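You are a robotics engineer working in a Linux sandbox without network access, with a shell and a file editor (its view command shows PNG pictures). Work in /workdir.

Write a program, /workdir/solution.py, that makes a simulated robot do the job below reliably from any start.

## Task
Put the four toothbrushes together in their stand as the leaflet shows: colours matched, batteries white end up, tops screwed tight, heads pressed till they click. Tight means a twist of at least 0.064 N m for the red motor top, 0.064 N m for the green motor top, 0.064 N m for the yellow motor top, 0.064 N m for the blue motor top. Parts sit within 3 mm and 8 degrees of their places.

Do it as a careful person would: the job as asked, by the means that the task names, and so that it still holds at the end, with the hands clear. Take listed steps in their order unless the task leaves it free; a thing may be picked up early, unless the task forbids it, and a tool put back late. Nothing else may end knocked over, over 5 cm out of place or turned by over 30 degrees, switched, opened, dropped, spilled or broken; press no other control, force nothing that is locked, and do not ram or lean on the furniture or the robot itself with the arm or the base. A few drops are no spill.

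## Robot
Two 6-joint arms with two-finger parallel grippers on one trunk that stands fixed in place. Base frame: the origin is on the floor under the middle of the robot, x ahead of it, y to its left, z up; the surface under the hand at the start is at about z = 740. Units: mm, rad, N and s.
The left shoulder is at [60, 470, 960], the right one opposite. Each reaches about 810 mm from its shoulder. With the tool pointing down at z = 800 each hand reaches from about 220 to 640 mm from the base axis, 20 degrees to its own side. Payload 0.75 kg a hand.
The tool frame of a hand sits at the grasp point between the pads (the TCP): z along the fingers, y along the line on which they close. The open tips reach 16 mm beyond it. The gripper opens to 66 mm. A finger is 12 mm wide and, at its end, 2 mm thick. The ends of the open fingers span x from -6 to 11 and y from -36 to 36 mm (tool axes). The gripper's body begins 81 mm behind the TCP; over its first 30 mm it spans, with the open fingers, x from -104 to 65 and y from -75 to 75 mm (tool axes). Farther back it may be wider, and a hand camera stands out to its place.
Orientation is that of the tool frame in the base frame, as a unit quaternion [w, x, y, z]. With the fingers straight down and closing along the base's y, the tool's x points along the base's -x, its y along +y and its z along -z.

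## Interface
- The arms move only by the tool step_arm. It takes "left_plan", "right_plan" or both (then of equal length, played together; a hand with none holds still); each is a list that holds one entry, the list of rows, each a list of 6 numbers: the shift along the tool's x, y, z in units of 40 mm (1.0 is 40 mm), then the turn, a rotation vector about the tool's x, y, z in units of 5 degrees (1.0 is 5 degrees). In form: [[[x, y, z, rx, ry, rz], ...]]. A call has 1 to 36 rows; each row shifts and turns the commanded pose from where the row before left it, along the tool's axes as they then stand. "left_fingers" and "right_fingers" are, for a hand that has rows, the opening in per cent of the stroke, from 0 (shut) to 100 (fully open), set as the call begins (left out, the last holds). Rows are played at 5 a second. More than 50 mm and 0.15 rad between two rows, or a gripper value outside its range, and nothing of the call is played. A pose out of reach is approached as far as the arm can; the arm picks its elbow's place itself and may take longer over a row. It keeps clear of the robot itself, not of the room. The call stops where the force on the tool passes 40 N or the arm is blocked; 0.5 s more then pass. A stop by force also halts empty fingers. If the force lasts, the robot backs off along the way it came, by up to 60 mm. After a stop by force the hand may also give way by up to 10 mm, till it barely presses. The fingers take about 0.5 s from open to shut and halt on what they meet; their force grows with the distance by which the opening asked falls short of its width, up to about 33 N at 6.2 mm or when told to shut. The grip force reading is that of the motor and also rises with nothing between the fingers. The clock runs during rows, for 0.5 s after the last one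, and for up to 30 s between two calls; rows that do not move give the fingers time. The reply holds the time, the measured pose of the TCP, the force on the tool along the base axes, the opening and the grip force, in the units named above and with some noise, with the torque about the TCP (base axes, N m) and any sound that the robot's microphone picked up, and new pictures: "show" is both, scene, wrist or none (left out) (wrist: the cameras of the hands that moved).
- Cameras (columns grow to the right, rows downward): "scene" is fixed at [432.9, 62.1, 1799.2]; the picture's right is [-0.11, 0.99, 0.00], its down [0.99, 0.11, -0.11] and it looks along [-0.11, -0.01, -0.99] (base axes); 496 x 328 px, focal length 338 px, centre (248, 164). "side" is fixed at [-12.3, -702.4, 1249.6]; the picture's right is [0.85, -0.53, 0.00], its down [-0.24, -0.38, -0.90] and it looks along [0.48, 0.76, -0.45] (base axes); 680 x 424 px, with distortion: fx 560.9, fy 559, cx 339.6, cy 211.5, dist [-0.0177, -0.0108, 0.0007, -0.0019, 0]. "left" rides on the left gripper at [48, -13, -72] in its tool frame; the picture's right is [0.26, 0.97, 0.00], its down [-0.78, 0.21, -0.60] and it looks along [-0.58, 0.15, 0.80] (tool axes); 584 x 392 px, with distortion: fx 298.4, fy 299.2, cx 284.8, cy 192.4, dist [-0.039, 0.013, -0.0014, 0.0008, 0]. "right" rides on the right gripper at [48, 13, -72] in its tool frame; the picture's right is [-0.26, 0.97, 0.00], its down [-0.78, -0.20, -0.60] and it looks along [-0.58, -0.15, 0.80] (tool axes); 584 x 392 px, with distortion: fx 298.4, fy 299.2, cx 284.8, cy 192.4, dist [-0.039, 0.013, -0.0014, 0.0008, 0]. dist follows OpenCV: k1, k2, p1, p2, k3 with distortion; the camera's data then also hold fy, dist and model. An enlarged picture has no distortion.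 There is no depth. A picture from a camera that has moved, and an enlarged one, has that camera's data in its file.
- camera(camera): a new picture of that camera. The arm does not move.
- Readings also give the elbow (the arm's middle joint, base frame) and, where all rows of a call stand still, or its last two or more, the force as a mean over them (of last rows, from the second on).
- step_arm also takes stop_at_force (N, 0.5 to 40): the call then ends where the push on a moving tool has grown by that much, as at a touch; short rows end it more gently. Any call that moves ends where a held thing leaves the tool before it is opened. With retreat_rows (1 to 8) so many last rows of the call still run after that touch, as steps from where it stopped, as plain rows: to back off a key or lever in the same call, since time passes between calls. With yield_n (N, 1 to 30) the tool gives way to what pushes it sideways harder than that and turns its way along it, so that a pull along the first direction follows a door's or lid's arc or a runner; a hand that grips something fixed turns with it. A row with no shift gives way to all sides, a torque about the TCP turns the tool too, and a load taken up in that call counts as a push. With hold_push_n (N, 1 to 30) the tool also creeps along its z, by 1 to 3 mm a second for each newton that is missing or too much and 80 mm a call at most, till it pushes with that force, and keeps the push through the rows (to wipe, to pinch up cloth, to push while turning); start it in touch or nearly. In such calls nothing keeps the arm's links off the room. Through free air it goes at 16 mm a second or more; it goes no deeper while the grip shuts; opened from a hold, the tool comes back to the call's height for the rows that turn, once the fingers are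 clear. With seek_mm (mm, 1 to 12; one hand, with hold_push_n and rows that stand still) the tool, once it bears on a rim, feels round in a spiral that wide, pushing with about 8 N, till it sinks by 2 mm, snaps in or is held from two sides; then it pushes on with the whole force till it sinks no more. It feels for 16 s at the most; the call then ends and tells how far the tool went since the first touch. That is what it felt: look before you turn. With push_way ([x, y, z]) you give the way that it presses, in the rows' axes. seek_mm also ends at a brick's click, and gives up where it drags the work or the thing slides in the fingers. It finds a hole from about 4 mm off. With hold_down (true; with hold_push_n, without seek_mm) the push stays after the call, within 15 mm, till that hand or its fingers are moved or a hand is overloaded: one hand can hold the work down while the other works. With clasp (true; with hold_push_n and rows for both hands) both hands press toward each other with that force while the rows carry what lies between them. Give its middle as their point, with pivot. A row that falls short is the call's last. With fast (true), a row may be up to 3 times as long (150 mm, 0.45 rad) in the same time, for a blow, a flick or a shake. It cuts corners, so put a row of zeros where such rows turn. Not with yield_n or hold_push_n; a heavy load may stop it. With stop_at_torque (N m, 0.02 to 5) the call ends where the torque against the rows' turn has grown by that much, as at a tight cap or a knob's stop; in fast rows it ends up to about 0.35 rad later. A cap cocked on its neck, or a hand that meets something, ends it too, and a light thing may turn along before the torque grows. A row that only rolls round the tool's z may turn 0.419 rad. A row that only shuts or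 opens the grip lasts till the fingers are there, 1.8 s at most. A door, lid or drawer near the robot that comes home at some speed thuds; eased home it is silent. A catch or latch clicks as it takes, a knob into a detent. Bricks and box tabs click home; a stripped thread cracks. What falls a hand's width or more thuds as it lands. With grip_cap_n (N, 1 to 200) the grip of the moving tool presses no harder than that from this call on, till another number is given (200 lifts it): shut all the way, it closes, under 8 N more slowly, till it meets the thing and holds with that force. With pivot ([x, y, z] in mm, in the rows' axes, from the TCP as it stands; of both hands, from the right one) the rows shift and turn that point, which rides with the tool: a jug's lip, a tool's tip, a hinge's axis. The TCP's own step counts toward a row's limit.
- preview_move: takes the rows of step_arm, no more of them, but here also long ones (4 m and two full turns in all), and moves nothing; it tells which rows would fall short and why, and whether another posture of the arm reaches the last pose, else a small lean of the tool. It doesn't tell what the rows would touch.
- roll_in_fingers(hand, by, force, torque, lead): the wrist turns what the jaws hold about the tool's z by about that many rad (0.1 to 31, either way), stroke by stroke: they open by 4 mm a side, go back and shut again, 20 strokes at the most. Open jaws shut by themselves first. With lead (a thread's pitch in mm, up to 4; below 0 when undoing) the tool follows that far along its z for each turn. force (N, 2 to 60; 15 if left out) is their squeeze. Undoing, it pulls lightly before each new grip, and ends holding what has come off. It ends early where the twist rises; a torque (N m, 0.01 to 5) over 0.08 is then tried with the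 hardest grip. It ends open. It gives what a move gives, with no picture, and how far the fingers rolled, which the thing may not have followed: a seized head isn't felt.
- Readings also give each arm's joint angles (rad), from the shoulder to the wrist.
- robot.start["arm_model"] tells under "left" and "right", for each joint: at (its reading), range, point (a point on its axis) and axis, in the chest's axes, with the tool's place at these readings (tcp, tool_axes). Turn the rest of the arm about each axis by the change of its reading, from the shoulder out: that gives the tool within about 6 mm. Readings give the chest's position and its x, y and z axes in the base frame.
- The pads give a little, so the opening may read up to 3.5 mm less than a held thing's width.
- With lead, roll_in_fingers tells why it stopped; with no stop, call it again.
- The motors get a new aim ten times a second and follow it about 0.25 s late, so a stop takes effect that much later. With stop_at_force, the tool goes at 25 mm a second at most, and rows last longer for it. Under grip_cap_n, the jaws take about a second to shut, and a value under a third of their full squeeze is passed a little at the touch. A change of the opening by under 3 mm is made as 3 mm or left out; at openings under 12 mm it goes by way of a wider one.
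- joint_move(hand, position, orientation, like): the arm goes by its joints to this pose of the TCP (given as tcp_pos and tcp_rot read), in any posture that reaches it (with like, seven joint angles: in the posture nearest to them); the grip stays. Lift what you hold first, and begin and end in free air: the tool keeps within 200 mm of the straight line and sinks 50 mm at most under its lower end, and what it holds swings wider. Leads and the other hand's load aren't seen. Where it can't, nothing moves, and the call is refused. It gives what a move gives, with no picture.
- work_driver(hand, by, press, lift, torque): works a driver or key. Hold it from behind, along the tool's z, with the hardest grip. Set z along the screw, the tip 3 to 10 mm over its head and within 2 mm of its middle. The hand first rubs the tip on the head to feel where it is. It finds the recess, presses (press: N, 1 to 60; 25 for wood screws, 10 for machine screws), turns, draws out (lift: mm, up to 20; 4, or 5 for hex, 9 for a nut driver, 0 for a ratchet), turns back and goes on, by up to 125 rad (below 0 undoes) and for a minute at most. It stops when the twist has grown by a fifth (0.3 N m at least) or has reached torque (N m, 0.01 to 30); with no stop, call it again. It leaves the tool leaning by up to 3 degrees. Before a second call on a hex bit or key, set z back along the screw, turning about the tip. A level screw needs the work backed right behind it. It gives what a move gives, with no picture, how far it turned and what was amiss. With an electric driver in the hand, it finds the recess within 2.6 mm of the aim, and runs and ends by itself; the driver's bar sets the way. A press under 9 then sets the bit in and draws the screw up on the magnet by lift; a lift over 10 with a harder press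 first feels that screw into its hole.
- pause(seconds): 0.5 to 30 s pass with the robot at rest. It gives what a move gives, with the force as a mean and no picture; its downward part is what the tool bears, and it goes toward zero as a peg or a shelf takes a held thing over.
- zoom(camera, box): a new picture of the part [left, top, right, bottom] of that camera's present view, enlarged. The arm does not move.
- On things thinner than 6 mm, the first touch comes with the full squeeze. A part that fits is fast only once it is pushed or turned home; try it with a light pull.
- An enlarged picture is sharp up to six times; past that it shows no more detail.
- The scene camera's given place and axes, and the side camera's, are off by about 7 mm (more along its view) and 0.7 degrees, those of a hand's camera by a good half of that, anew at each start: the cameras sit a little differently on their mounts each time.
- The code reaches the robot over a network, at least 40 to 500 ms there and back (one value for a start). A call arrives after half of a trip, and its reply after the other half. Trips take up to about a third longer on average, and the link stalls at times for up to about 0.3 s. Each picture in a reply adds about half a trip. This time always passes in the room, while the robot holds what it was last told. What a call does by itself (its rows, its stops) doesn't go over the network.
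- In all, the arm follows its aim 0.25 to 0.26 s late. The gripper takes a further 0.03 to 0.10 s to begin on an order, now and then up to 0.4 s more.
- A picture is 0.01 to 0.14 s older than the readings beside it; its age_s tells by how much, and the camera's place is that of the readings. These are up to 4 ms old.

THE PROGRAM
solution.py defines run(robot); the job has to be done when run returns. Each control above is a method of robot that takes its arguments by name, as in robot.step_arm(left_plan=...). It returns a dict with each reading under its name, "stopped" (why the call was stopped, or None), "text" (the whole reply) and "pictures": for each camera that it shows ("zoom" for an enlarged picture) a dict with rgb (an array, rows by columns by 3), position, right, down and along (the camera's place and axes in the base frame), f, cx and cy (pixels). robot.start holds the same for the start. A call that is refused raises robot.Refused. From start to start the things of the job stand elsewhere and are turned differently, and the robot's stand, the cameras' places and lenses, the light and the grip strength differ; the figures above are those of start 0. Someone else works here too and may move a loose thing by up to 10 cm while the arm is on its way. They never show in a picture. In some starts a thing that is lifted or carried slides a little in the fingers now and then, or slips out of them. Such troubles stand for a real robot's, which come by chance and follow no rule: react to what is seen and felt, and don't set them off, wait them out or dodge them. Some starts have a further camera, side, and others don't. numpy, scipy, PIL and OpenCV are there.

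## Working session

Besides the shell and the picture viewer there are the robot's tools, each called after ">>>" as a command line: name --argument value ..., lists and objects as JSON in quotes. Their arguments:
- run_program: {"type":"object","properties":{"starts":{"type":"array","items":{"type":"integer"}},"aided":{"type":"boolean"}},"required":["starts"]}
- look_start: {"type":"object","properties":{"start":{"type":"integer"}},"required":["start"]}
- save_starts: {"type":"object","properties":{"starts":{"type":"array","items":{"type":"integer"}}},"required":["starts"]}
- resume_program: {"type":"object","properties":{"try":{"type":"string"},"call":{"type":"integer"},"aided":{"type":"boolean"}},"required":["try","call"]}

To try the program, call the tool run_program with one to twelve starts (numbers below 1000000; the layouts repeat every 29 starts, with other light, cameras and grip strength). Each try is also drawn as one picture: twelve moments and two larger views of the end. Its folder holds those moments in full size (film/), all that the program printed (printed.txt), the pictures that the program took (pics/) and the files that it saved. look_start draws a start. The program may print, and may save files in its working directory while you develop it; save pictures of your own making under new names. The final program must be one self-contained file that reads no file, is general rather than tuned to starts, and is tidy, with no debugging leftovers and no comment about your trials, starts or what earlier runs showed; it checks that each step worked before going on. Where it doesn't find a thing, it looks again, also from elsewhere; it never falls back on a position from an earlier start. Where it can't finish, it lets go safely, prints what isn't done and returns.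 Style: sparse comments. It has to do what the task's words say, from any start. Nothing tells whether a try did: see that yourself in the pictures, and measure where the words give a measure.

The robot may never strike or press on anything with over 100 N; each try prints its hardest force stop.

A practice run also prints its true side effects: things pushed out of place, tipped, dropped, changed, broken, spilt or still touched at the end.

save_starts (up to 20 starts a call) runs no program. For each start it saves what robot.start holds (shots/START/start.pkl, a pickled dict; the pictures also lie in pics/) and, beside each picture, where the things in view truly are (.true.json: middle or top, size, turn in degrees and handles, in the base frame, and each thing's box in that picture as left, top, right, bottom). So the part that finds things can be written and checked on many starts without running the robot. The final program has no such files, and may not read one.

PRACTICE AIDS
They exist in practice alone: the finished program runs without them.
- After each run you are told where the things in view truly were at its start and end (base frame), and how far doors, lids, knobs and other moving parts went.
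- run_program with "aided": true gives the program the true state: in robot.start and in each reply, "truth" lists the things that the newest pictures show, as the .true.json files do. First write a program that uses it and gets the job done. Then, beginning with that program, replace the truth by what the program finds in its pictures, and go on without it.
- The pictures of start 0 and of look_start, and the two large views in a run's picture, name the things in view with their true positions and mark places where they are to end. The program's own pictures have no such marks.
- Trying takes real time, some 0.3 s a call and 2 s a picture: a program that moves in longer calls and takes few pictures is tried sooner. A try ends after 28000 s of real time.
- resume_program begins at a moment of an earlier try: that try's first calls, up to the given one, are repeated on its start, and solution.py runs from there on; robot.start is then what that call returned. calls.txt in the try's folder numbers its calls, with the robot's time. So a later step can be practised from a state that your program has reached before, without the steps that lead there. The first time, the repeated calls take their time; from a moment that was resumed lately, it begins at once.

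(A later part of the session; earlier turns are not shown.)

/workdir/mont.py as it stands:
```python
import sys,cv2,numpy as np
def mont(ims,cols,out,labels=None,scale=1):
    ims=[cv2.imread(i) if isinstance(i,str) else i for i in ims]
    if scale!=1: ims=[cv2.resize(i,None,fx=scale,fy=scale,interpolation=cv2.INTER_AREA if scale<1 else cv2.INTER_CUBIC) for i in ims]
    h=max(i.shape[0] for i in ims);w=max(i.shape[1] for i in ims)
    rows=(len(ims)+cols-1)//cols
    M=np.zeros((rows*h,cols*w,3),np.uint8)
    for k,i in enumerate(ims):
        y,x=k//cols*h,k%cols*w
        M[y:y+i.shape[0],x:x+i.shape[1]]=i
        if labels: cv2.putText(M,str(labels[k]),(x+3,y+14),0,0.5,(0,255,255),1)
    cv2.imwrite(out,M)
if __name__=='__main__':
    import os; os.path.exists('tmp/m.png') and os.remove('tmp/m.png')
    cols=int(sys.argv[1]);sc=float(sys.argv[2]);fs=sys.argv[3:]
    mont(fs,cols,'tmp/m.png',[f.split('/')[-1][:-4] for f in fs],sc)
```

```bash
cd /workdir && cat dev/log.py dev/exp.py dev/util.py dev/e8.py
```

```text
import pickle as _pk, os as _os, time as _time, sys as _sys
_sys.path.insert(0,'/workdir/dev')
np.set_printoptions(precision=2,suppress=True,linewidth=200)
START=int(_os.getcwd().split('start')[-1].split('_')[0])
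_logf=open('log.pkl','wb'); _txt=open('log.txt','w'); NCALL=[0]; _t0=_time.time()
def rec(kind,**d): _pk.dump(dict(kind=kind,n=NCALL[0],**d),_logf); _logf.flush()
def say(*a): print(f'[{NCALL[0]}]',*[round(float(x),2) if isinstance(x,(float,np.floating)) else x for x in a],file=_txt,flush=True)
_call=Link.call
def _logged(self,control,**kw):
    r=_call(self,control,**kw); NCALL[0]+=1
    d={k:v for k,v in r.items() if k!='pictures'}
    files=sorted(_os.listdir('pics'))[-1] if r['pictures'] else None
    for p in r['pictures'].values(): p['file']='pics/'+files[:-4]+'.png' if files.endswith('png') else None
    rec('call',name=control,kw=kw,r=d,file=files,wall=_time.time()-_t0)
    extra=[x for x in r['text'].split('\n') if not x.startswith(('left_','right_','time_s','chest','left joints','right joints','pictures'))]
    if control not in('zoom','camera') and (extra or r['stopped']): say('   >',control,extra,r['stopped'])
    return r
Link.call=_logged
_hv=Eyes.hand_view
def _hand_view(self,arm,picture,*a,**k):
    pred=arm.camera_at(arm.read)[0]; v=_hv(self,arm,picture,*a,**k); v.file=picture.get('file')
    rec('view',file=v.file,side=arm.side,T=v.T,pred=pred,located=v.located,gains=self.gains[arm.side],tool=arm.T,read=arm.read,width=arm.reading('gripper_width'),camera=arm.camera,stand=self.stand.T,fix=arm.fix)
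    return v
Eyes.hand_view=_hand_view
PARK=np.array([0.0,-0.8,2.0,0,1.5,0.0])
def look_pose(arm,target,dist,R,down=-0.25):
    C=arm.camera; ray=R@C[:3,:3]@unit([0,down,1]); return pose(R,target-ray*dist-R@C[:3,3])
def setup(robot):
    link=Link(robot); arms={s:Arm(link,s) for s in('left','right')}; eyes=Eyes(link)
    for a in arms.values(): a.follow(a.swing(PARK))
    v=View(link.call('camera',camera='scene')['pictures']['scene'],np.ones(3))
    z=eyes.enlarge('scene',v,np.array([[x,y,760] for x in(300,560) for y in(-220,320)]))
    eyes.stand=st=find_stand(z); say('stand',st.T[:3,3],log_rot(st.T[:3,:3])/DEG,st.colours)
    return link,arms,eyes,st
def calibrate(a,eyes,st):
    s=a.sign
    for y,dist,tilt,head,roll in [(60,330,20,40,0),(90,260,15,45,-50),(60,260,10,45,60),(60,260,45,-20,0),(30,260,35,70,30),(-30,280,50,30,0),(30,220,25,0,-80),(-40,240,15,40,70)]:
        R=rot_z(s*head*DEG)@rot_y(-tilt*DEG)@rot_z(s*(roll-head)*DEG)@DOWN
        q=a.solve(look_pose(a,apply(st.T,[0,-s*y,DECK]),dist,R))
        if q is None: say('unreachable',y,dist,tilt,head,roll); continue
        r=a.follow(a.swing(q),rest=2,show='wrist'); pred=a.camera_at(a.read)[0]
        v=eyes.hand_view(a,r['pictures'][a.side]); d=twist(pred,v.T,v.eye); say(a.side,v.located,'innov',d[:3],d[3:]/DEG,'z',a.T[2,3])
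    say('fix',a.fix[:3],a.fix[3:15]/DEG,a.fix[15:18],a.fix[18:]/DEG)

def tool_rot(heading,tilt): return rot_z(heading)@rot_y(-tilt)@DOWN
def heading(a,p): d=p-a.shoulder; return np.arctan2(d[1],d[0])
def snapshot(name,link,arms,eyes,parts,**more):
    d=dict(arms={s:{k:v for k,v in a.__dict__.items() if k!='link'} for s,a in arms.items()},gains=eyes.gains,stand=eyes.stand.__dict__,parts={k:(p.kind,p.colour,p.T) for k,p in parts.items()},more=more,n=NCALL[0])
    _pk.dump(d,open(f'/workdir/tmp/state_{name}.pkl','wb')); say('snapshot',name); print('snapshot',name,NCALL[0])
def restore(robot,name):
    d=_pk.load(open(f'/workdir/tmp/state_{name}.pkl','rb')); link=Link(robot); arms={}; NCALL[0]=d['n']
    for s,x in d['arms'].items(): a=arms[s]=Arm.__new__(Arm); a.push,a.load=0,np.zeros(6); a.__dict__.update(x); a.link=link
    eyes=Eyes.__new__(Eyes); eyes.link=link; eyes.gains=d['gains']; eyes.stand=Stand(np.eye(4)); eyes.stand.__dict__.update(d['stand'])
    return link,arms,eyes,eyes.stand,{k:Part(*v) for k,v in d['parts'].items()},d['more']
def pts(part,m=8): 
    X=np.vstack([x for s in part.solids for x,_ in s.slices(part.T)]); return X+m*unit(X-part.middle)
def look(a,eyes,part,parts=(),more=None):
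    v=eyes.hand_view(a,a.link.call('camera',camera=a.side)['pictures'][a.side],parts)
    X=pts(part) if more is None else np.vstack([pts(part),more])
    z=eyes.enlarge(a.side,v,X); z.file='pics/'+sorted(_os.listdir('pics'))[-1][:-4].rstrip('.')+'.png'
    rec('zoom',file=z.file,T=z.T,gains=z.gains,hidden=z.hidden,part=(part.kind,part.colour,part.T),tool=a.T)
    return v,z
def drawfit(z,parts,name):
    im=np.clip(z.rgb[:,:,::-1]*255,0,255).astype(np.uint8).copy()
    for p in parts:
        for u in z.project(p.edges(z).X): cv2.circle(im,tuple(np.round(u*8).astype(int)),5,(255,0,255),-1,cv2.LINE_AA,3)
    cv2.imwrite(f'fit_{NCALL[0]:03d}_{name}.png',im)
def status(a,tag=''):
    say(tag,'tcp',a.T[:3,3].round(1),'F',np.array(a.reading('wrist_force')).round(1),'Tq',a.reading('wrist_torque'),'w',a.reading('gripper_width'),'g',a.reading('grip_force'))
def go(a,T,**o):
    q=a.solve(T); assert q is not None,'unreachable'; return a.follow(a.swing(q),**o)
def pick(a,eyes,part,s,tilt,opening,parts=(),head=None,**o):
    R=tool_rot(heading(a,part.middle) if head is None else head,tilt)
    up=lambda d,back=0:pose(R,part.point(s)+UP*d-back*R[:,2])
    T=up(25,part.length-s+25)
    if a.T[2,3]<950: a.line(shifted(a.T,UP*(950-a.T[2,3])),30)
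    go(a,shifted(T,UP*(950-T[2,3])),opening=opening); a.line(T,rest=2)
    v,z=look(a,eyes,part,parts); T0=part.T
    sh=fit_part(part,[z],certainty([10,10,.1,.05,.05,20]),(8,5,3,1.5,.8,.5)); say('fit',str(part),sh,twist(T0,part.T,part.middle)[:3],v.located); drawfit(z,[part],'pre')
    a.line(up(part.length-s+25),10); a.line(up(0),10,rest=1); say('miss',twist(a.T,up(0),a.T[:3,3])[:3]); a.follow([],opening=0,rest=5,**o); status(a,'gripped')
    v,z=look(a,eyes,part,parts); T0=part.T
    sh=fit_part(part,[z],certainty([3,3,.2,2,2,20]),(3,1.5,.8,.5)); H=inv(a.T)@part.T; say('fit',sh,twist(T0,part.T,part.middle),'in hand',apply(H,[0,0,s]),H[:3,2]); drawfit(z,[part],'grip')
    a.line(shifted(a.T,UP*(935-part.point(0)[2])),25,rest=1); status(a,'lifted'); part.T=a.T@H
    v,z=look(a,eyes,part,parts)
    sh=fit_part(part,[z],certainty([3,3,3,3,3,20]),(3,1.5,.8,.5)); H2=inv(a.T)@part.T; say('free fit',sh,'in hand',apply(H2,[0,0,s]),H2[:3,2],'foot shift',H2[:3,3]-H[:3,3]); drawfit(z,[part],'lift')
    return H,H2
def hover(a,b,eyes,part,H,below,s,gap,head,parts):
    """bring the held part's foot gap above point s of the part below; measure both; settle"""
    T=over(a,H,below.point(s)+UP*(gap+8),head); go(a,shifted(T,UP*max(0,935-below.point(s)[2]-gap-8))); a.line(T,12,rest=2); part.T=a.T@H
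    v,z=look(a,eyes,part,list(parts)+[part],below.point(s-25)+np.array([EX,-EX,EY,-EY])*18)
    z2=spy(b,eyes,below.point(s),40)
    T0=below.T; sh=fit_part(part,[z],certainty([1,1,1,2,2,20]),(2,1,.5),[below]); H=inv(a.T)@part.T; sh2=fit_part(below,[z],certainty([1,1,.05,.5,.5,20]),(2,1,.5),[part])
    say('hover',v.located,sh,H[:3,3],sh2,twist(T0,below.T,below.point(s))[:3]); drawfit(z,[part,below],'hover'); drawfit(z2,[part,below],'spy')
    T=over(a,H,below.point(s)+UP*gap,head); a.line(T,4,rest=1); say('settle',a.settle(T,H[:3,3],across=.4)); return H
def over(a,H,p,head):
    """tool pose with the held part upright at p"""
    R=a.T[:3,:3]; R=turn_onto(R@H[:3,2],UP)@R; R=rot_z(head-np.arctan2(R[1,1],R[0,1])+np.pi/2)@R
    return pose(R,p-R@H[:3,3])
def peek(link,eyes,name,p,size=45):
    v=View(link.call('camera',camera=name)['pictures'][name],np.ones(3)) if name not in _fixed else _fixed[name]; _fixed[name]=v
    eyes.enlarge(name,v,p+size*np.array([UP,-UP,EY,-EY]))
_fixed={}
def watch(b,eyes,p,dist=200):
    for t in (55,45,35,25):
        T=look_pose(b,p,dist,tool_rot(b.sign*95*DEG,t*DEG),-0.25)
        if b.solve(T) is not None: say('watch',t,T[:3,3]); return go(b,T,rest=1)
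def spy(b,eyes,p,size=45):
    v=View(b.link.call('camera',camera=b.side)['pictures'][b.side],eyes.gains[b.side]) if b.side not in _fixed else _fixed[b.side]; _fixed[b.side]=v
    v.T=b.camera_at(b.read)[0]; z=eyes.enlarge(b.side,v,p+size*np.array([UP,-UP])); z.file='pics/'+sorted(_os.listdir('pics'))[-1][:-4].rstrip('.')+'.png'
    rec('zoom',file=z.file,T=z.T,gains=z.gains,hidden=z.hidden); return z
def views(a,eyes,part,parts,dist=190,zmin=865,dirs=((0,35),(-65,25),(65,25),(0,-10))):
    for h,t in dirs:
        for d in range(dist,400,15):
            T=look_pose(a,part.middle,d,tool_rot(heading(a,part.middle)*0.5+h*DEG,t*DEG),-0.2)
            if T[2,3]>zmin: break
        if a.solve(T) is None: say('no view',h,t); continue
        go(a,T,rest=2); v,z=look(a,eyes,part,parts); say('view',str(part),v.located)
def turn(a,p,ang,step=0.14,**o):
    n=int(abs(ang)/step)+1; dn=a.T[:3,:3].T@-UP
    if 'hold_push_n' in o: o['push_way']=dn.tolist()
    r=a.link.call('step_arm',**{a.side+'_plan':[[[0,0,0]+(dn*ang/n/(5*DEG)).tolist()]*n]},pivot=apply(inv(a.T),p).tolist(),**o); a.refresh(); a.command=a.read; return r
def truth(link,*names):
    r=link.call('camera',camera='scene'); 
    for t in r.get('truth',{}).get('things',[]) if isinstance(r.get('truth'),dict) else r.get('truth',[]):
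        if any(n in t['name'] for n in names): say('   T',{k:v for k,v in t.items() if k not in('box','boxes','size')})
def tr(link,cam='right',names=('green motor top','green brush handle')):
    r=link.call('camera',camera=cam); say('   T',[(t['name'].split()[-1],t.get('centre'),t.get('yaw'),t.get('tilt'),*[v for k,v in t.items() if k not in('name','centre','yaw','tilt','box','size','boxes')]) for t in r['truth'] if t['name'] in names and abs(t['centre'][0]-433)<20 and abs(t['centre'][1]-89)<20])
def press(a,T0,forces,log=None):
    q0=a.solve(T0,0); J=a.jacobian(q0,T0[:3,3]); up,dn=a.play_band(q0); trim=np.zeros(6)
    for N in forces:
        T=pose(T0[:3,:3],np.r_[T0[:2,3],a.T[2,3]]); q=a.solve(T,0)
        r=a.play([a.command]+[q-a.error(q)-np.where(J[2]<0,up,dn)-N*SOFTNESS*J[2]+trim]*3); off=twist(a.T,T,T[:3,3]); off[2]=0; trim+=0.7*np.linalg.solve(J,off)
        say(' press',N,-off[:2],a.link.readings[a.side+'_mean force'],log() if log else '')
        if 'click' in r['text']: break
import sys,json,glob,pickle,os; sys.path.insert(0,'/workdir'); sys.path.insert(0,'/workdir/dev')
from sol import *
import sol
from mont import mont
np.set_printoptions(precision=2,suppress=True,linewidth=170)
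def loadpic(f):
    p=json.load(open(f[:-4]+'.json')); p['rgb']=cv2.imread(f)[:,:,::-1].copy(); return p
def canvas(v,k=1): return cv2.resize(np.clip(v.rgb[:,:,::-1]*255,0,255).astype(np.uint8),None,fx=k,fy=k,interpolation=cv2.INTER_CUBIC)
def dots(im,v,X,col=(255,0,255),k=1):
    for u in v.project(X[v.depth(X)>5]): cv2.circle(im,tuple(np.round(((u+.5)*k-.5)*8).astype(int)),5,col,-1,cv2.LINE_AA,3)
    return im
def load(run):
    out=[]
    with open(run+'/log.pkl','rb') as f:
        while True:
            try: out.append(pickle.load(f))
            except (EOFError,pickle.UnpicklingError): return out

def logview(run,x):
    v=View(loadpic(run+'/'+x['file']),x['gains']); v.T=x['T']
    if 'hidden' in x: v.hidden=x['hidden']
    return v
def showfit(v,parts,k=1):
    im=canvas(v,k)
    for p in parts: dots(im,v,p.edges(v).X,k=k)
    return im
TR={}
def note(link):
    pass
_c2=Link.call
def _c3(self,control,**kw):
    r=_c2(self,control,**kw)
    for t in r.get('truth',[]) or []:
        TR[(t['name'],round(t['centre'][0]/8),round(t['centre'][1]/8))]=t
    return r
Link.call=_c3
def shot(link,eyes,name,v,X,tag,least=6,**k):
    z=eyes.enlarge(name,v,X,least); z.file='pics/'+sorted(_os.listdir('pics'))[-1][:-4].rstrip('.')+'.png'
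    rec('shot',file=z.file,T=z.T,gains=z.gains,tag=tag,hidden=z.hidden if z.hidden.any() else np.zeros((1,1),np.uint8),cam=name,**k); return z
def run(robot):
    link=Link(robot); arms={s:Arm(link,s) for s in('left','right')}; eyes=Eyes(link)
    for a in arms.values(): a.follow(a.swing(PARK))
    p=link.call('camera',camera='scene')['pictures']['scene']; v=View(p,np.ones(3))
    z=eyes.enlarge('scene',v,np.array([[x,y,760] for x in(300,560) for y in(-220,320)]))
    eyes.stand=st=find_stand(z); eyes.gains['scene']=z.gains
    v=View(p,z.gains); v.T=z.T@inv(z.given)@v.given; rec('shot',file=p['file'],T=v.T,gains=z.gains,tag='whole',cam='scene',stand=st.T)
    for x in(-80,130):
        for y in(-300,0,300):
            if x>0 and y==0: continue
            shot(link,eyes,'scene',v,apply(st.T,[[x+i*125,y+j*160,770] for i in(-1,1) for j in(-1,1)]),'tile')
    for a in arms.values():
        calibrate(a,eyes,st); s=a.sign
        for x,y,hd,tl,dist in[(110,280,-20,20,340),(110,280,35,15,320),(-60,270,0,-5,320),(-80,60,45,0,320)]:
            T=look_pose(a,apply(st.T,[x,-s*y,770]),dist,tool_rot(s*hd*DEG,tl*DEG),-0.3); q=a.solve(T)
            say('survey',T[:3,3],q)
            if q is not None: r=a.follow(a.swing(q),rest=2,show='wrist'); eyes.hand_view(a,r['pictures'][a.side]); rec('mark')
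        odd=[t for t in TR.values() if (t['centre'][1]>0)==(s<0) and (('ring' in t['name'] and t['tilt']>10) or ('top' in t['name'] and 5<abs(t['tilt']-91)<60))]
        for t in odd[:3]:
            c=np.array(t['centre'])
            for dh,tl in((0,0),(0,20),(50,15)):
                R=tool_rot(heading(a,c)+dh*DEG,tl*DEG); T=pose(R,c-R[:,2]*(105 if c[0]<450 else 120)); q=a.solve(T)
                if q is None or a.solve(shifted(T,UP*80)) is None: continue
                go(a,shifted(T,UP*80),opening=36); r=a.line(T,rest=2,show='wrist'); w=eyes.hand_view(a,r['pictures'][a.side])
                shot(link,eyes,a.side,w,c+(16 if 'ring' in t['name'] else 48)*np.vstack([np.eye(3),-np.eye(3)]),'close',truth=t); a.line(shifted(T,UP*80))
        a.follow(a.swing(PARK),opening=66)
    rec('truth',things=list(TR.values())); print(len(TR))
```

```bash
cd /workdir && python3 tab.py 0 29 | head -150; cat tab.py; cat tmp/f1.py; cat dev/e9.py
```

```text
0 B(399,305,35) B(350,21,35) B(407,-212,35) B(315,66,35) Hb(589,-293,40) Hg(510,325,50) Hr(608,299,40) Hy(451,-252,50) D(513,183,44) Tg(624,259,13 t91 y42) Tr(540,276,23 t91 y-84) Rb(345,-204,14) Rg(347,319,14) Rr(344,148,14) Ry(308,-177,14)
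1 B(324,37,7 t90 y89) B(346,168,25) B(389,-25,35) B(326,-202,7 t90 y92) Hb(526,-302,50) Hg(576,293,50) Hr(498,380,13 t90 y4) Hy(632,-300,40) D(563,183,44) Tg(639,258,13 t91 y-59) Tr(635,315,13 t91 y135) Rb(466,-201,14) Rg(462,297,14) Rr(492,204,14) Ry(346,-60,4)
2 B(388,392,25) B(349,279,35) B(327,21,35) B(360,-228,35) Hb(455,-237,50) Hg(476,307,50) Hr(521,360,50) Hy(476,-116,50) D(513,233,44) Tg(455,233,50) Tr(577,342,13 t91 y-63) Rb(357,-184,14) Rg(430,392,4) Rr(316,172,14) Ry(278,-105,4 t180 y-167)
3 B(346,374,35) B(296,426,25) B(331,81,35) B(365,-214,35) Hb(455,-187,50) Hg(454,285,50) Hr(455,343,50) Hy(457,-69,50) D(513,283,44) Tg(497,391,23 t91 y-100) Tr(610,367,13 t91 y62) Rb(323,-10,14) Rg(291,230,4) Rr(306,343,14) Ry(352,29,14)
4 B(421,340,35) B(293,-37,25) B(370,-279,25) B(350,-103,35) Hb(608,-185,40) Hg(455,353,50) Hr(517,376,50) Hy(455,-132,50) D(513,233,44) Tg(512,334,23 t91 y126) Tr(585,337,13 t91 y66) Rb(294,14,4) Rg(409,391,9 t44 y118) Rr(352,398,4) Ry(387,-206,14)
5 B(390,351,35) B(355,275,35) B(338,-2,35) B(421,-230,35) Hb(594,-229,40) Hg(584,336,40) Hr(455,293,50) Hy(568,-181,40) D(513,233,44) Tg(455,233,50) Tr(486,422,13 t91 y89) Rb(398,-278,4) Rg(290,342,4) Rr(329,187,14) Ry(413,-185,14)
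6 B(362,-53,35) B(387,176,35) B(363,-11,35) B(321,17,7 t90 y93) Hb(505,-287,50) Hg(526,297,50) Hr(613,262,40) Hy(637,-286,40) D(563,183,44) Tg(504,194,23 t91 y93) Tr(614,313,13 t91 y-87) Rb(488,-241,14) Rg(439,340,9 t53 y25) Rr(439,298,14) Ry(360,-225,14)
7 B(263,353,35) B(334,313,35) B(269,-224,25) B(370,-158,35) Hb(527,-159,40) Hg(373,493,13 t90 y-176) Hr(405,343,50) Hy(422,-112,50) D(463,283,44) Tg(538,376,13 t91 y139) Tr(438,402,23 t91 y118) Rb(288,43,14) Rg(256,267,14) Rr(284,196,14) Ry(353,-229,4)
8 B(374,116,35) B(479,346,25) B(395,-298,35) B(387,51,35) Hb(505,-287,50) Hg(650,257,13 t90 y94) Hr(514,290,50) Hy(654,-234,40) D(563,183,44) Tg(505,183,50) Tr(554,356,13 t91 y106) Rb(359,-326,4) Rg(386,-36,14) Rr(342,11,8 t90 y88) Ry(382,-73,14)
9 B(367,92,35) B(412,265,35) B(379,-264,35) B(404,-304,35) Hb(518,-169,50) Hg(505,303,50) Hr(621,260,40) Hy(505,-227,50) D(563,183,44) Tg(510,237,23 t91 y164) Tr(553,278,23 t91 y-153) Rb(370,54,14) Rg(339,12,8 t90 y62) Rr(370,124,14) Ry(435,-263,14)
10 B(300,153,35) B(344,302,35) B(274,-76,35) B(263,-211,35) Hb(564,-290,40) Hg(405,303,50) Hr(369,382,13 t90 y-173) Hy(405,-227,50) D(463,183,44) Tg(505,354,13 t91 y77) Tr(558,293,13 t91 y77) Ty(513,-235,13 t92 y-168) Rb(328,-238,14) Rg(294,59,14) Ry(308,-280,14)
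11 B(307,-22,35) B(322,91,35) B(336,-201,35) B(328,-111,35) Hb(585,-206,40) Hg(449,454,13 t90 y-1) Hr(614,305,40) Hy(454,-152,50) D(513,233,44) Tg(455,233,50) Tr(562,323,13 t91 y-86) Rb(343,1,14) Rg(293,40,4) Rr(314,397,4) Ry(330,-250,14)
12 B(354,-40,35) B(405,347,25) B(324,-283,35) B(329,-131,35) Hb(523,-303,50) Hg(455,180,50) Hr(506,317,50) Hy(468,-295,50) D(513,183,44) Tg(609,293,13 t91 y166) Tr(582,266,13 t91 y-5) Ty(564,-241,13 t91 y130) Rg(427,239,14) Rr(338,-8,14) Ry(416,-305,14)
13 B(399,337,35) B(356,261,35) B(297,115,25) B(309,-222,35) Hb(560,-249,40) Hg(455,318,50) Hr(529,361,50) Hy(473,-182,50) D(513,233,44) Tg(600,307,13 t91 y33) Tr(592,378,13 t91 y118) Rb(423,-226,14) Rg(294,-10,8 t90 y-90) Rr(292,203,4) Ry(332,-64,14)
14 B(355,249,35) B(276,29,7 t90 y88) B(383,-330,25) B(275,-3,7 t90 y-90) Hb(455,-287,50) Hg(455,303,50) Hr(607,308,40) Hy(455,-227,50) D(513,183,44) Tg(459,226,23 t91 y-84) Tr(587,291,13 t91 y-164) Rb(354,-116,14) Rg(310,-102,14) Rr(294,340,4) Ry(379,-257,14)
15 B(320,208,7 t90 y89) B(358,68,35) B(414,-297,35) B(343,-246,25) Hb(505,-287,50) Hg(502,288,50) Hr(644,264,40) Hy(616,-251,40) D(563,183,44) Tg(506,233,23 t91 y8) Tr(564,280,23 t91 y1) Rb(373,-324,9 t50 y-108) Rg(361,5,14) Rr(447,327,14) Ry(410,-180,14)
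16 B(382,266,35) B(378,54,35) B(469,-260,35) B(343,-230,25) Hb(572,-297,50) Hg(509,388,13 t90 y-177) Hr(638,249,40) Hy(513,-306,50) D(563,183,44) Tg(662,332,13 t91 y58) Tr(558,346,19 t82 y159) Rb(342,70,4) Rg(417,244,14) Rr(375,323,14) Ry(399,-183,14)
17 B(324,55,7 t90 y-88) B(342,163,25) B(380,1,35) B(393,-280,35) Hb(510,-300,50) Hg(636,274,40) Hr(515,349,40) Hy(517,-221,50) D(563,183,44) Tg(505,183,50) Tr(627,352,13 t91 y-144) Rb(369,-54,14) Rg(447,303,14) Rr(377,346,4) Ry(430,-283,14)
18 B(320,129,7 t90 y-90) B(372,159,35) B(364,-10,35) B(391,-315,35) Hb(658,-243,40) Hg(505,303,50) Hr(505,243,50) Hy(634,-332,13 t90 y-98) D(563,183,44) Tg(505,183,50) Tr(565,303,50) Rb(374,41,14) Rg(371,287,14) Rr(338,227,4 t180 y10) Ry(357,-295,14)
19 B(270,129,7 t90 y-90) B(307,-19,35) B(331,22,35) B(276,-111,7 t90 y92) Hb(455,-237,50) Hg(458,250,50) Hr(566,318,40) Hy(472,-167,50) D(513,233,44) Tg(593,366,13 t91 y118) Tr(515,353,50) Rb(387,-218,14) Rg(336,396,4) Rr(357,357,14) Ry(325,-212,14)
20 B(393,-84,35) B(366,91,35) B(347,2,25) B(328,-177,7 t90 y-88) Hb(645,-306,40) Hg(505,303,50) Hr(505,243,50) Hy(505,-227,50) D(563,183,44) Tg(609,250,18 t83 y-24) Tr(653,309,13 t91 y44) Rb(374,51,14) Rg(348,140,9 t51 y63) Rr(423,241,14) Ry(380,-307,14)
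21 B(379,76,35) B(344,108,25) B(321,-154,7 t90 y87) B(431,-202,35) Hb(637,-236,40) Hg(652,339,40) Hr(516,232,50) Hy(509,-241,50) D(563,183,44) Tg(505,183,50) Tr(632,281,13 t105 y-41) Rb(404,-298,14) Rg(340,287,4) Rr(401,161,14) Ry(341,-58,8 t90 y-100)
22 B(322,283,7 t90 y-90) B(346,170,25) B(342,-66,25) B(457,-300,35) Hb(610,-280,40) Hg(615,350,40) Hr(662,319,40) Hy(505,-227,50) D(563,183,44) Tg(499,278,23 t91 y-103) Tr(625,299,13 t103 y43) Rb(370,-247,14) Rg(341,230,4) Rr(367,83,14) Ry(399,-107,14)
23 B(437,346,25) B(366,326,35) B(495,-285,35) B(372,93,35) Hb(628,-266,40) Hg(621,332,40) Hr(505,243,50) Hy(505,-227,50) D(563,183,44) Tg(505,183,50) Tr(545,348,13 t91 y87) Rb(460,-282,14) Rg(412,281,14) Rr(360,-13,14) Ry(334,-312,4 t180 y-44)
24 B(358,-111,35) B(389,303,35) B(358,61,35) B(457,-297,35) Hb(505,-287,50) Hg(610,263,40) Hr(505,243,50) Hy(560,-261,50) D(563,183,44) Tg(520,298,23 t91 y129) Tr(608,359,13 t91 y68) Rb(377,-191,14) Rg(436,322,14) Rr(470,318,14) Ry(361,-297,14)
25 B(373,-14,35) B(345,151,25) B(327,-188,7 t90 y90) B(327,-274,7 t90 y90) Hb(641,-329,13 t90 y-95) Hg(505,303,50) Hr(505,243,50) Hy(505,-227,50) D(563,183,44) Tg(505,183,50) Tr(635,270,13 t91 y-85) Rb(398,-78,14) Rg(447,316,14) Rr(404,117,14) Ry(369,-331,8 t90 y7)
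26 B(372,-112,35) B(461,326,35) B(360,-159,35) B(327,-89,7 t90 y-88) Hb(541,-295,50) Hg(509,228,50) Hr(543,323,50) Hy(505,-227,50) D(563,183,44) Tg(505,183,50) Tr(645,319,13 t91 y44) Rb(369,45,14) Rg(418,199,14) Rr(388,161,14) Ry(359,-284,14)
27 B(349,107,35) B(394,335,35) B(363,-216,35) B(324,-111,35) Hb(461,-258,50) Hg(585,320,40) Hr(472,296,50) Hy(455,-177,50) D(513,233,44) Tg(465,248,23 t91 y123) Tr(601,384,13 t91 y123) Rb(375,-261,14) Rg(308,378,14) Rr(356,389,9 t51 y-94) Ry(329,-229,14)
28 B(326,310,7 t90 y90) B(388,10,35) B(393,53,35) B(374,-240,35) Hb(614,-294,40) Hg(655,291,40) Hr(520,243,50) Hy(505,-227,50) D(563,183,44) Tg(505,183,50) Tr(531,321,23 t90 y-19) Rb(393,-296,14) Rg(401,90,14) Rr(448,218,14) Ry(392,-30,14)
import json,glob,pickle,sys
ab={'brush handle':'H','motor top':'T','name ring':'R','battery':'B','brush head':'D'}
for s in range(int(sys.argv[1]),int(sys.argv[2])):
    th={}
    for f in glob.glob(f'shots/{s}/pics/*.true.json'):
        for t in json.load(open(f))['things']:
            th[(t['name'],tuple(t.get('centre',t.get('top',[0]))))]=t
    o=[]
    for k in sorted(th,key=lambda k:k[0].split(' ',1)[::-1]):
        t=th[k]; c,n=t['name'].split(' ',1)
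        if n=='brush head' and any(x.startswith('D') for x in o): continue
        o.append(f"{ab.get(n,n)}{c[0] if c not in('purple','white') else ''}({int(k[1][0])},{int(k[1][1])},{int(k[1][2])-740}"+(f" t{t['tilt']} y{int(t['yaw'])}" if t['tilt'] else '')+')')
    print(s,' '.join(o))
import sys; sys.path.insert(0,'/workdir/dev')
from util import *
from scipy.spatial.distance import cdist
class L: pass
def mkarm(side,start=5):
    l=L(); l.readings=pickle.load(open(f'/workdir/shots/{start}/start.pkl','rb')); return Arm(l,side)
arms={s:mkarm(s) for s in('left','right')}
def boxd(X,lo,hi):
    d=np.maximum(lo-X,X-hi); return norm(np.maximum(d,0))+np.minimum(d.max(-1),0)
def cyl(X,c,z0,z1,r):
    a=norm(X[...,:2]-c)-r; b=np.maximum(z0-X[...,2],X[...,2]-z1); return np.hypot(np.maximum(a,0),np.maximum(b,0))+np.minimum(np.maximum(a,b),0)
def clear(T,B,S,k,tops):
    X=apply(T,B[:,:3]); d=np.minimum(X[...,2]-750,boxd(X,np.r_[S-[40,125],750],np.r_[S+[40,125],786]))
    for j,y in enumerate(PLACES):
        if j!=k: d=np.minimum(d,np.minimum(cyl(X,S+[8,y],758,884,13.3),cyl(X,S+[8,y],758,908,2)) if j in tops else np.minimum(cyl(X,S+[8,y],758,828,13),cyl(X,S+[8,y],758,846,10)))
    return (d-B[:,3]).min(-1)
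def grasp(c,z,depth,tilt,head):
    R=rot_z(head)@rot_y(-tilt)@DOWN; return pose(R,np.r_[c,0]+np.multiply.outer(z,UP)+(depth-16)*R[...,2])
heads=np.arange(-180,180,5)*DEG; N=len(heads)
for S in np.array([(475,8),(425,8),(425,58),(425,108),(375,8)],float):
  for k,tops in ((0,()),(3,(0,)),(1,(0,3)),(2,(0,1,3))):
    c=S+[8,PLACES[k]]; out=[]
    for hs,ts in(('left','right'),('right','left')):
        h,t=arms[hs],arms[ts]; Bh=hand_balls(33,h.sign); Bc=hand_balls(25,h.sign); Bt=hand_balls(33,t.sign); best=(0,)
        tl,hd,zz=[x.ravel() for x in np.meshgrid(np.arange(60,91,5)*DEG,heads,[802,809,816])]
        T=grasp(c,zz,6,tl,hd); q,room=h.solve_all(T); cl=clear(T,Bh,S,k,tops); ok=np.flatnonzero((room>0.06)&(cl>4))
        tilts=np.arange(-60,71,5); TT=grasp(c,866,8,tilts[:,None]*DEG,heads[None]); qt,rt=t.solve_all(TT); okt=(rt>0.08)&(clear(TT,Bt,S,k,tops)>5); Xt=apply(TT[okt],Bt[:,:3])
        for i in ok[::max(1,len(ok)//120)] if okt.any() else ():
            Xh=apply(T[i],Bc[:,:3])
            d=(cdist(Xt.reshape(-1,3),Xh)-Bc[:,3]).min(1).reshape(len(Xt),-1)-Bt[:,3]; good=okt.copy(); good[okt]=d.min(1)>5
            for j,row in enumerate(good):
                run=0
                for m in range(2*N) if row.any() else ():
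                    run=run+1 if row[m%N] and (run==0 or np.abs(qt[j,m%N]-qt[j,(m-1)%N]).max()<0.5) else 0
                    if (run-1)*5>best[0]: best=((run-1)*5,'t',int(tilts[j]),'hold',int(zz[i]),int(tl[i]/DEG+.5),int(round(hd[i]/DEG)),'q4',round(float(q[i,3]),1),round(float(room[i]),2),int(cl[i]))
        out.append((ts,len(ok),best))
    print(S,COLOURS[k],*out,sep='  ')
def grasp(c,z,depth,tilt,head):
    R=rot_z(head)@rot_y(-tilt)@DOWN; return pose(R,np.r_[c[:2],z]+(depth-16)*R[:,2])
def yaws(link):
    r=link.call('camera',camera='scene'); d={t['name']:t for t in r['truth'] if abs(t['centre'][0]-433)<20 and abs(t['centre'][1]-89)<20}
    return [(k.split()[-1],v['centre'],v['yaw'],v['tilt']) for k,v in d.items() if 'battery' not in k]
def run(robot):
    link,arms,eyes,st,parts,m=restore(robot,'h'); a,b=arms['left'],arms['right']; h=parts['handle']; top=parts['top']; top.T=pose(p=h.point(70))
    a.follow(a.swing(a.solve(shifted(a.T,UP*(1030-a.T[2,3])))),opening=34); a.follow(a.swing(PARK))
    c=h.point(50); G=grasp(c,812,7,77*DEG,18*DEG); say(b.solve_all(G))
    A=shifted(G,-60*G[:3,2]); b.follow(b.swing(PARK)); go(b,shifted(A,UP*150),opening=36); b.line(A,rest=2); say('settle',b.settle(A,across=1))
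    v,z=look(b,eyes,h,[h,top],top.point(40)[None]); T0=h.T; h.covered=DECK+1
    say('fit',fit_part(h,[z],certainty([3,3,.5,1,1,20]),(4,2,1,.5)),twist(T0,h.T,h.point(50))[:3],v.located); top.T=h.T@pose(p=70*UP); drawfit(z,[h,top],'holder')
    c=h.point(50); G=grasp(c,812,7,77*DEG,18*DEG); b.line(G,8,rest=1); say('settle',b.settle(G,across=.6)); b.follow([],opening=0,rest=4); status(b,'hold'); say(yaws(link))
    v,z=look(b,eyes,top,[h,top],h.point(40)[None]); drawfit(z,[h,top],'held')
    G=grasp(c,866,9,0,-20*DEG+1.5); go(a,shifted(G,UP*90),opening=34); a.line(G,10,rest=1); say('settle',a.settle(G,across=.6))
    snapshot('m',link,arms,eyes,parts)
    for cap in (4,7,11,16,200):
        a.follow([],opening=0,rest=7,grip_cap_n=cap); status(a,f'cap {cap}')
        for k in range(4):
            T=twisted(G,np.r_[0,0,0,-UP*(k+1)*10*DEG],c); a.line(T,rest=2)
            say(' Tq',a.reading('wrist_torque'),b.reading('wrist_torque'),'q6 lag',((a.read-a.command)[5]*1e3).round(1),yaws(link) if k%2 else '')
        a.follow([],opening=34,rest=2,grip_cap_n=200); a.line(G,rest=1); status(a,'back')
    link.call('camera',camera='side')
```

```bash
cd /workdir && cat tmp/d1.py; python3 tmp/d1.py 16; ls runs/024_start16/pics | head -80
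```

```text
import sys; sys.path.insert(0,'/workdir/dev')
from util import *
import subprocess
run='runs/024_start'+sys.argv[1]; L=load(run)
f=[run+'/'+x['file'] for x in L if x['kind']=='shot' and x['tag']=='tile']
f+=[run+'/'+L[k-1]['file'] for k,x in enumerate(L) if x['kind']=='mark']
subprocess.run(['python3','mont.py','4','0.8']+f)
000_left.json
000_left.png
000_right.json
000_right.png
000_scene.json
000_scene.png
000_side.json
000_side.png
004_scene.json
004_scene.png
005_zoom.json
005_zoom.png
006_zoom.json
006_zoom.png
007_zoom.json
007_zoom.png
008_zoom.json
008_zoom.png
009_zoom.json
009_zoom.png
010_zoom.json
010_zoom.png
011_left.json
011_left.png
013_left.json
013_left.png
014_left.json
014_left.png
016_left.json
016_left.png
017_left.json
017_left.png
019_left.json
019_left.png
020_left.json
020_left.png
022_left.json
022_left.png
024_left.json
024_left.png
025_left.json
025_left.png
027_left.json
027_left.png
028_left.json
028_left.png
031_left.json
031_left.png
032_zoom.json
032_zoom.png
036_left.json
036_left.png
037_zoom.json
037_zoom.png
041_left.json
041_left.png
042_zoom.json
042_zoom.png
046_right.json
046_right.png
048_right.json
048_right.png
049_right.json
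049_right.png
051_right.json
051_right.png
052_right.json
052_right.png
054_right.json
054_right.png
055_right.json
055_right.png
057_right.json
057_right.png
059_right.json
059_right.png
060_right.json
060_right.png
062_right.json
062_right.png
```

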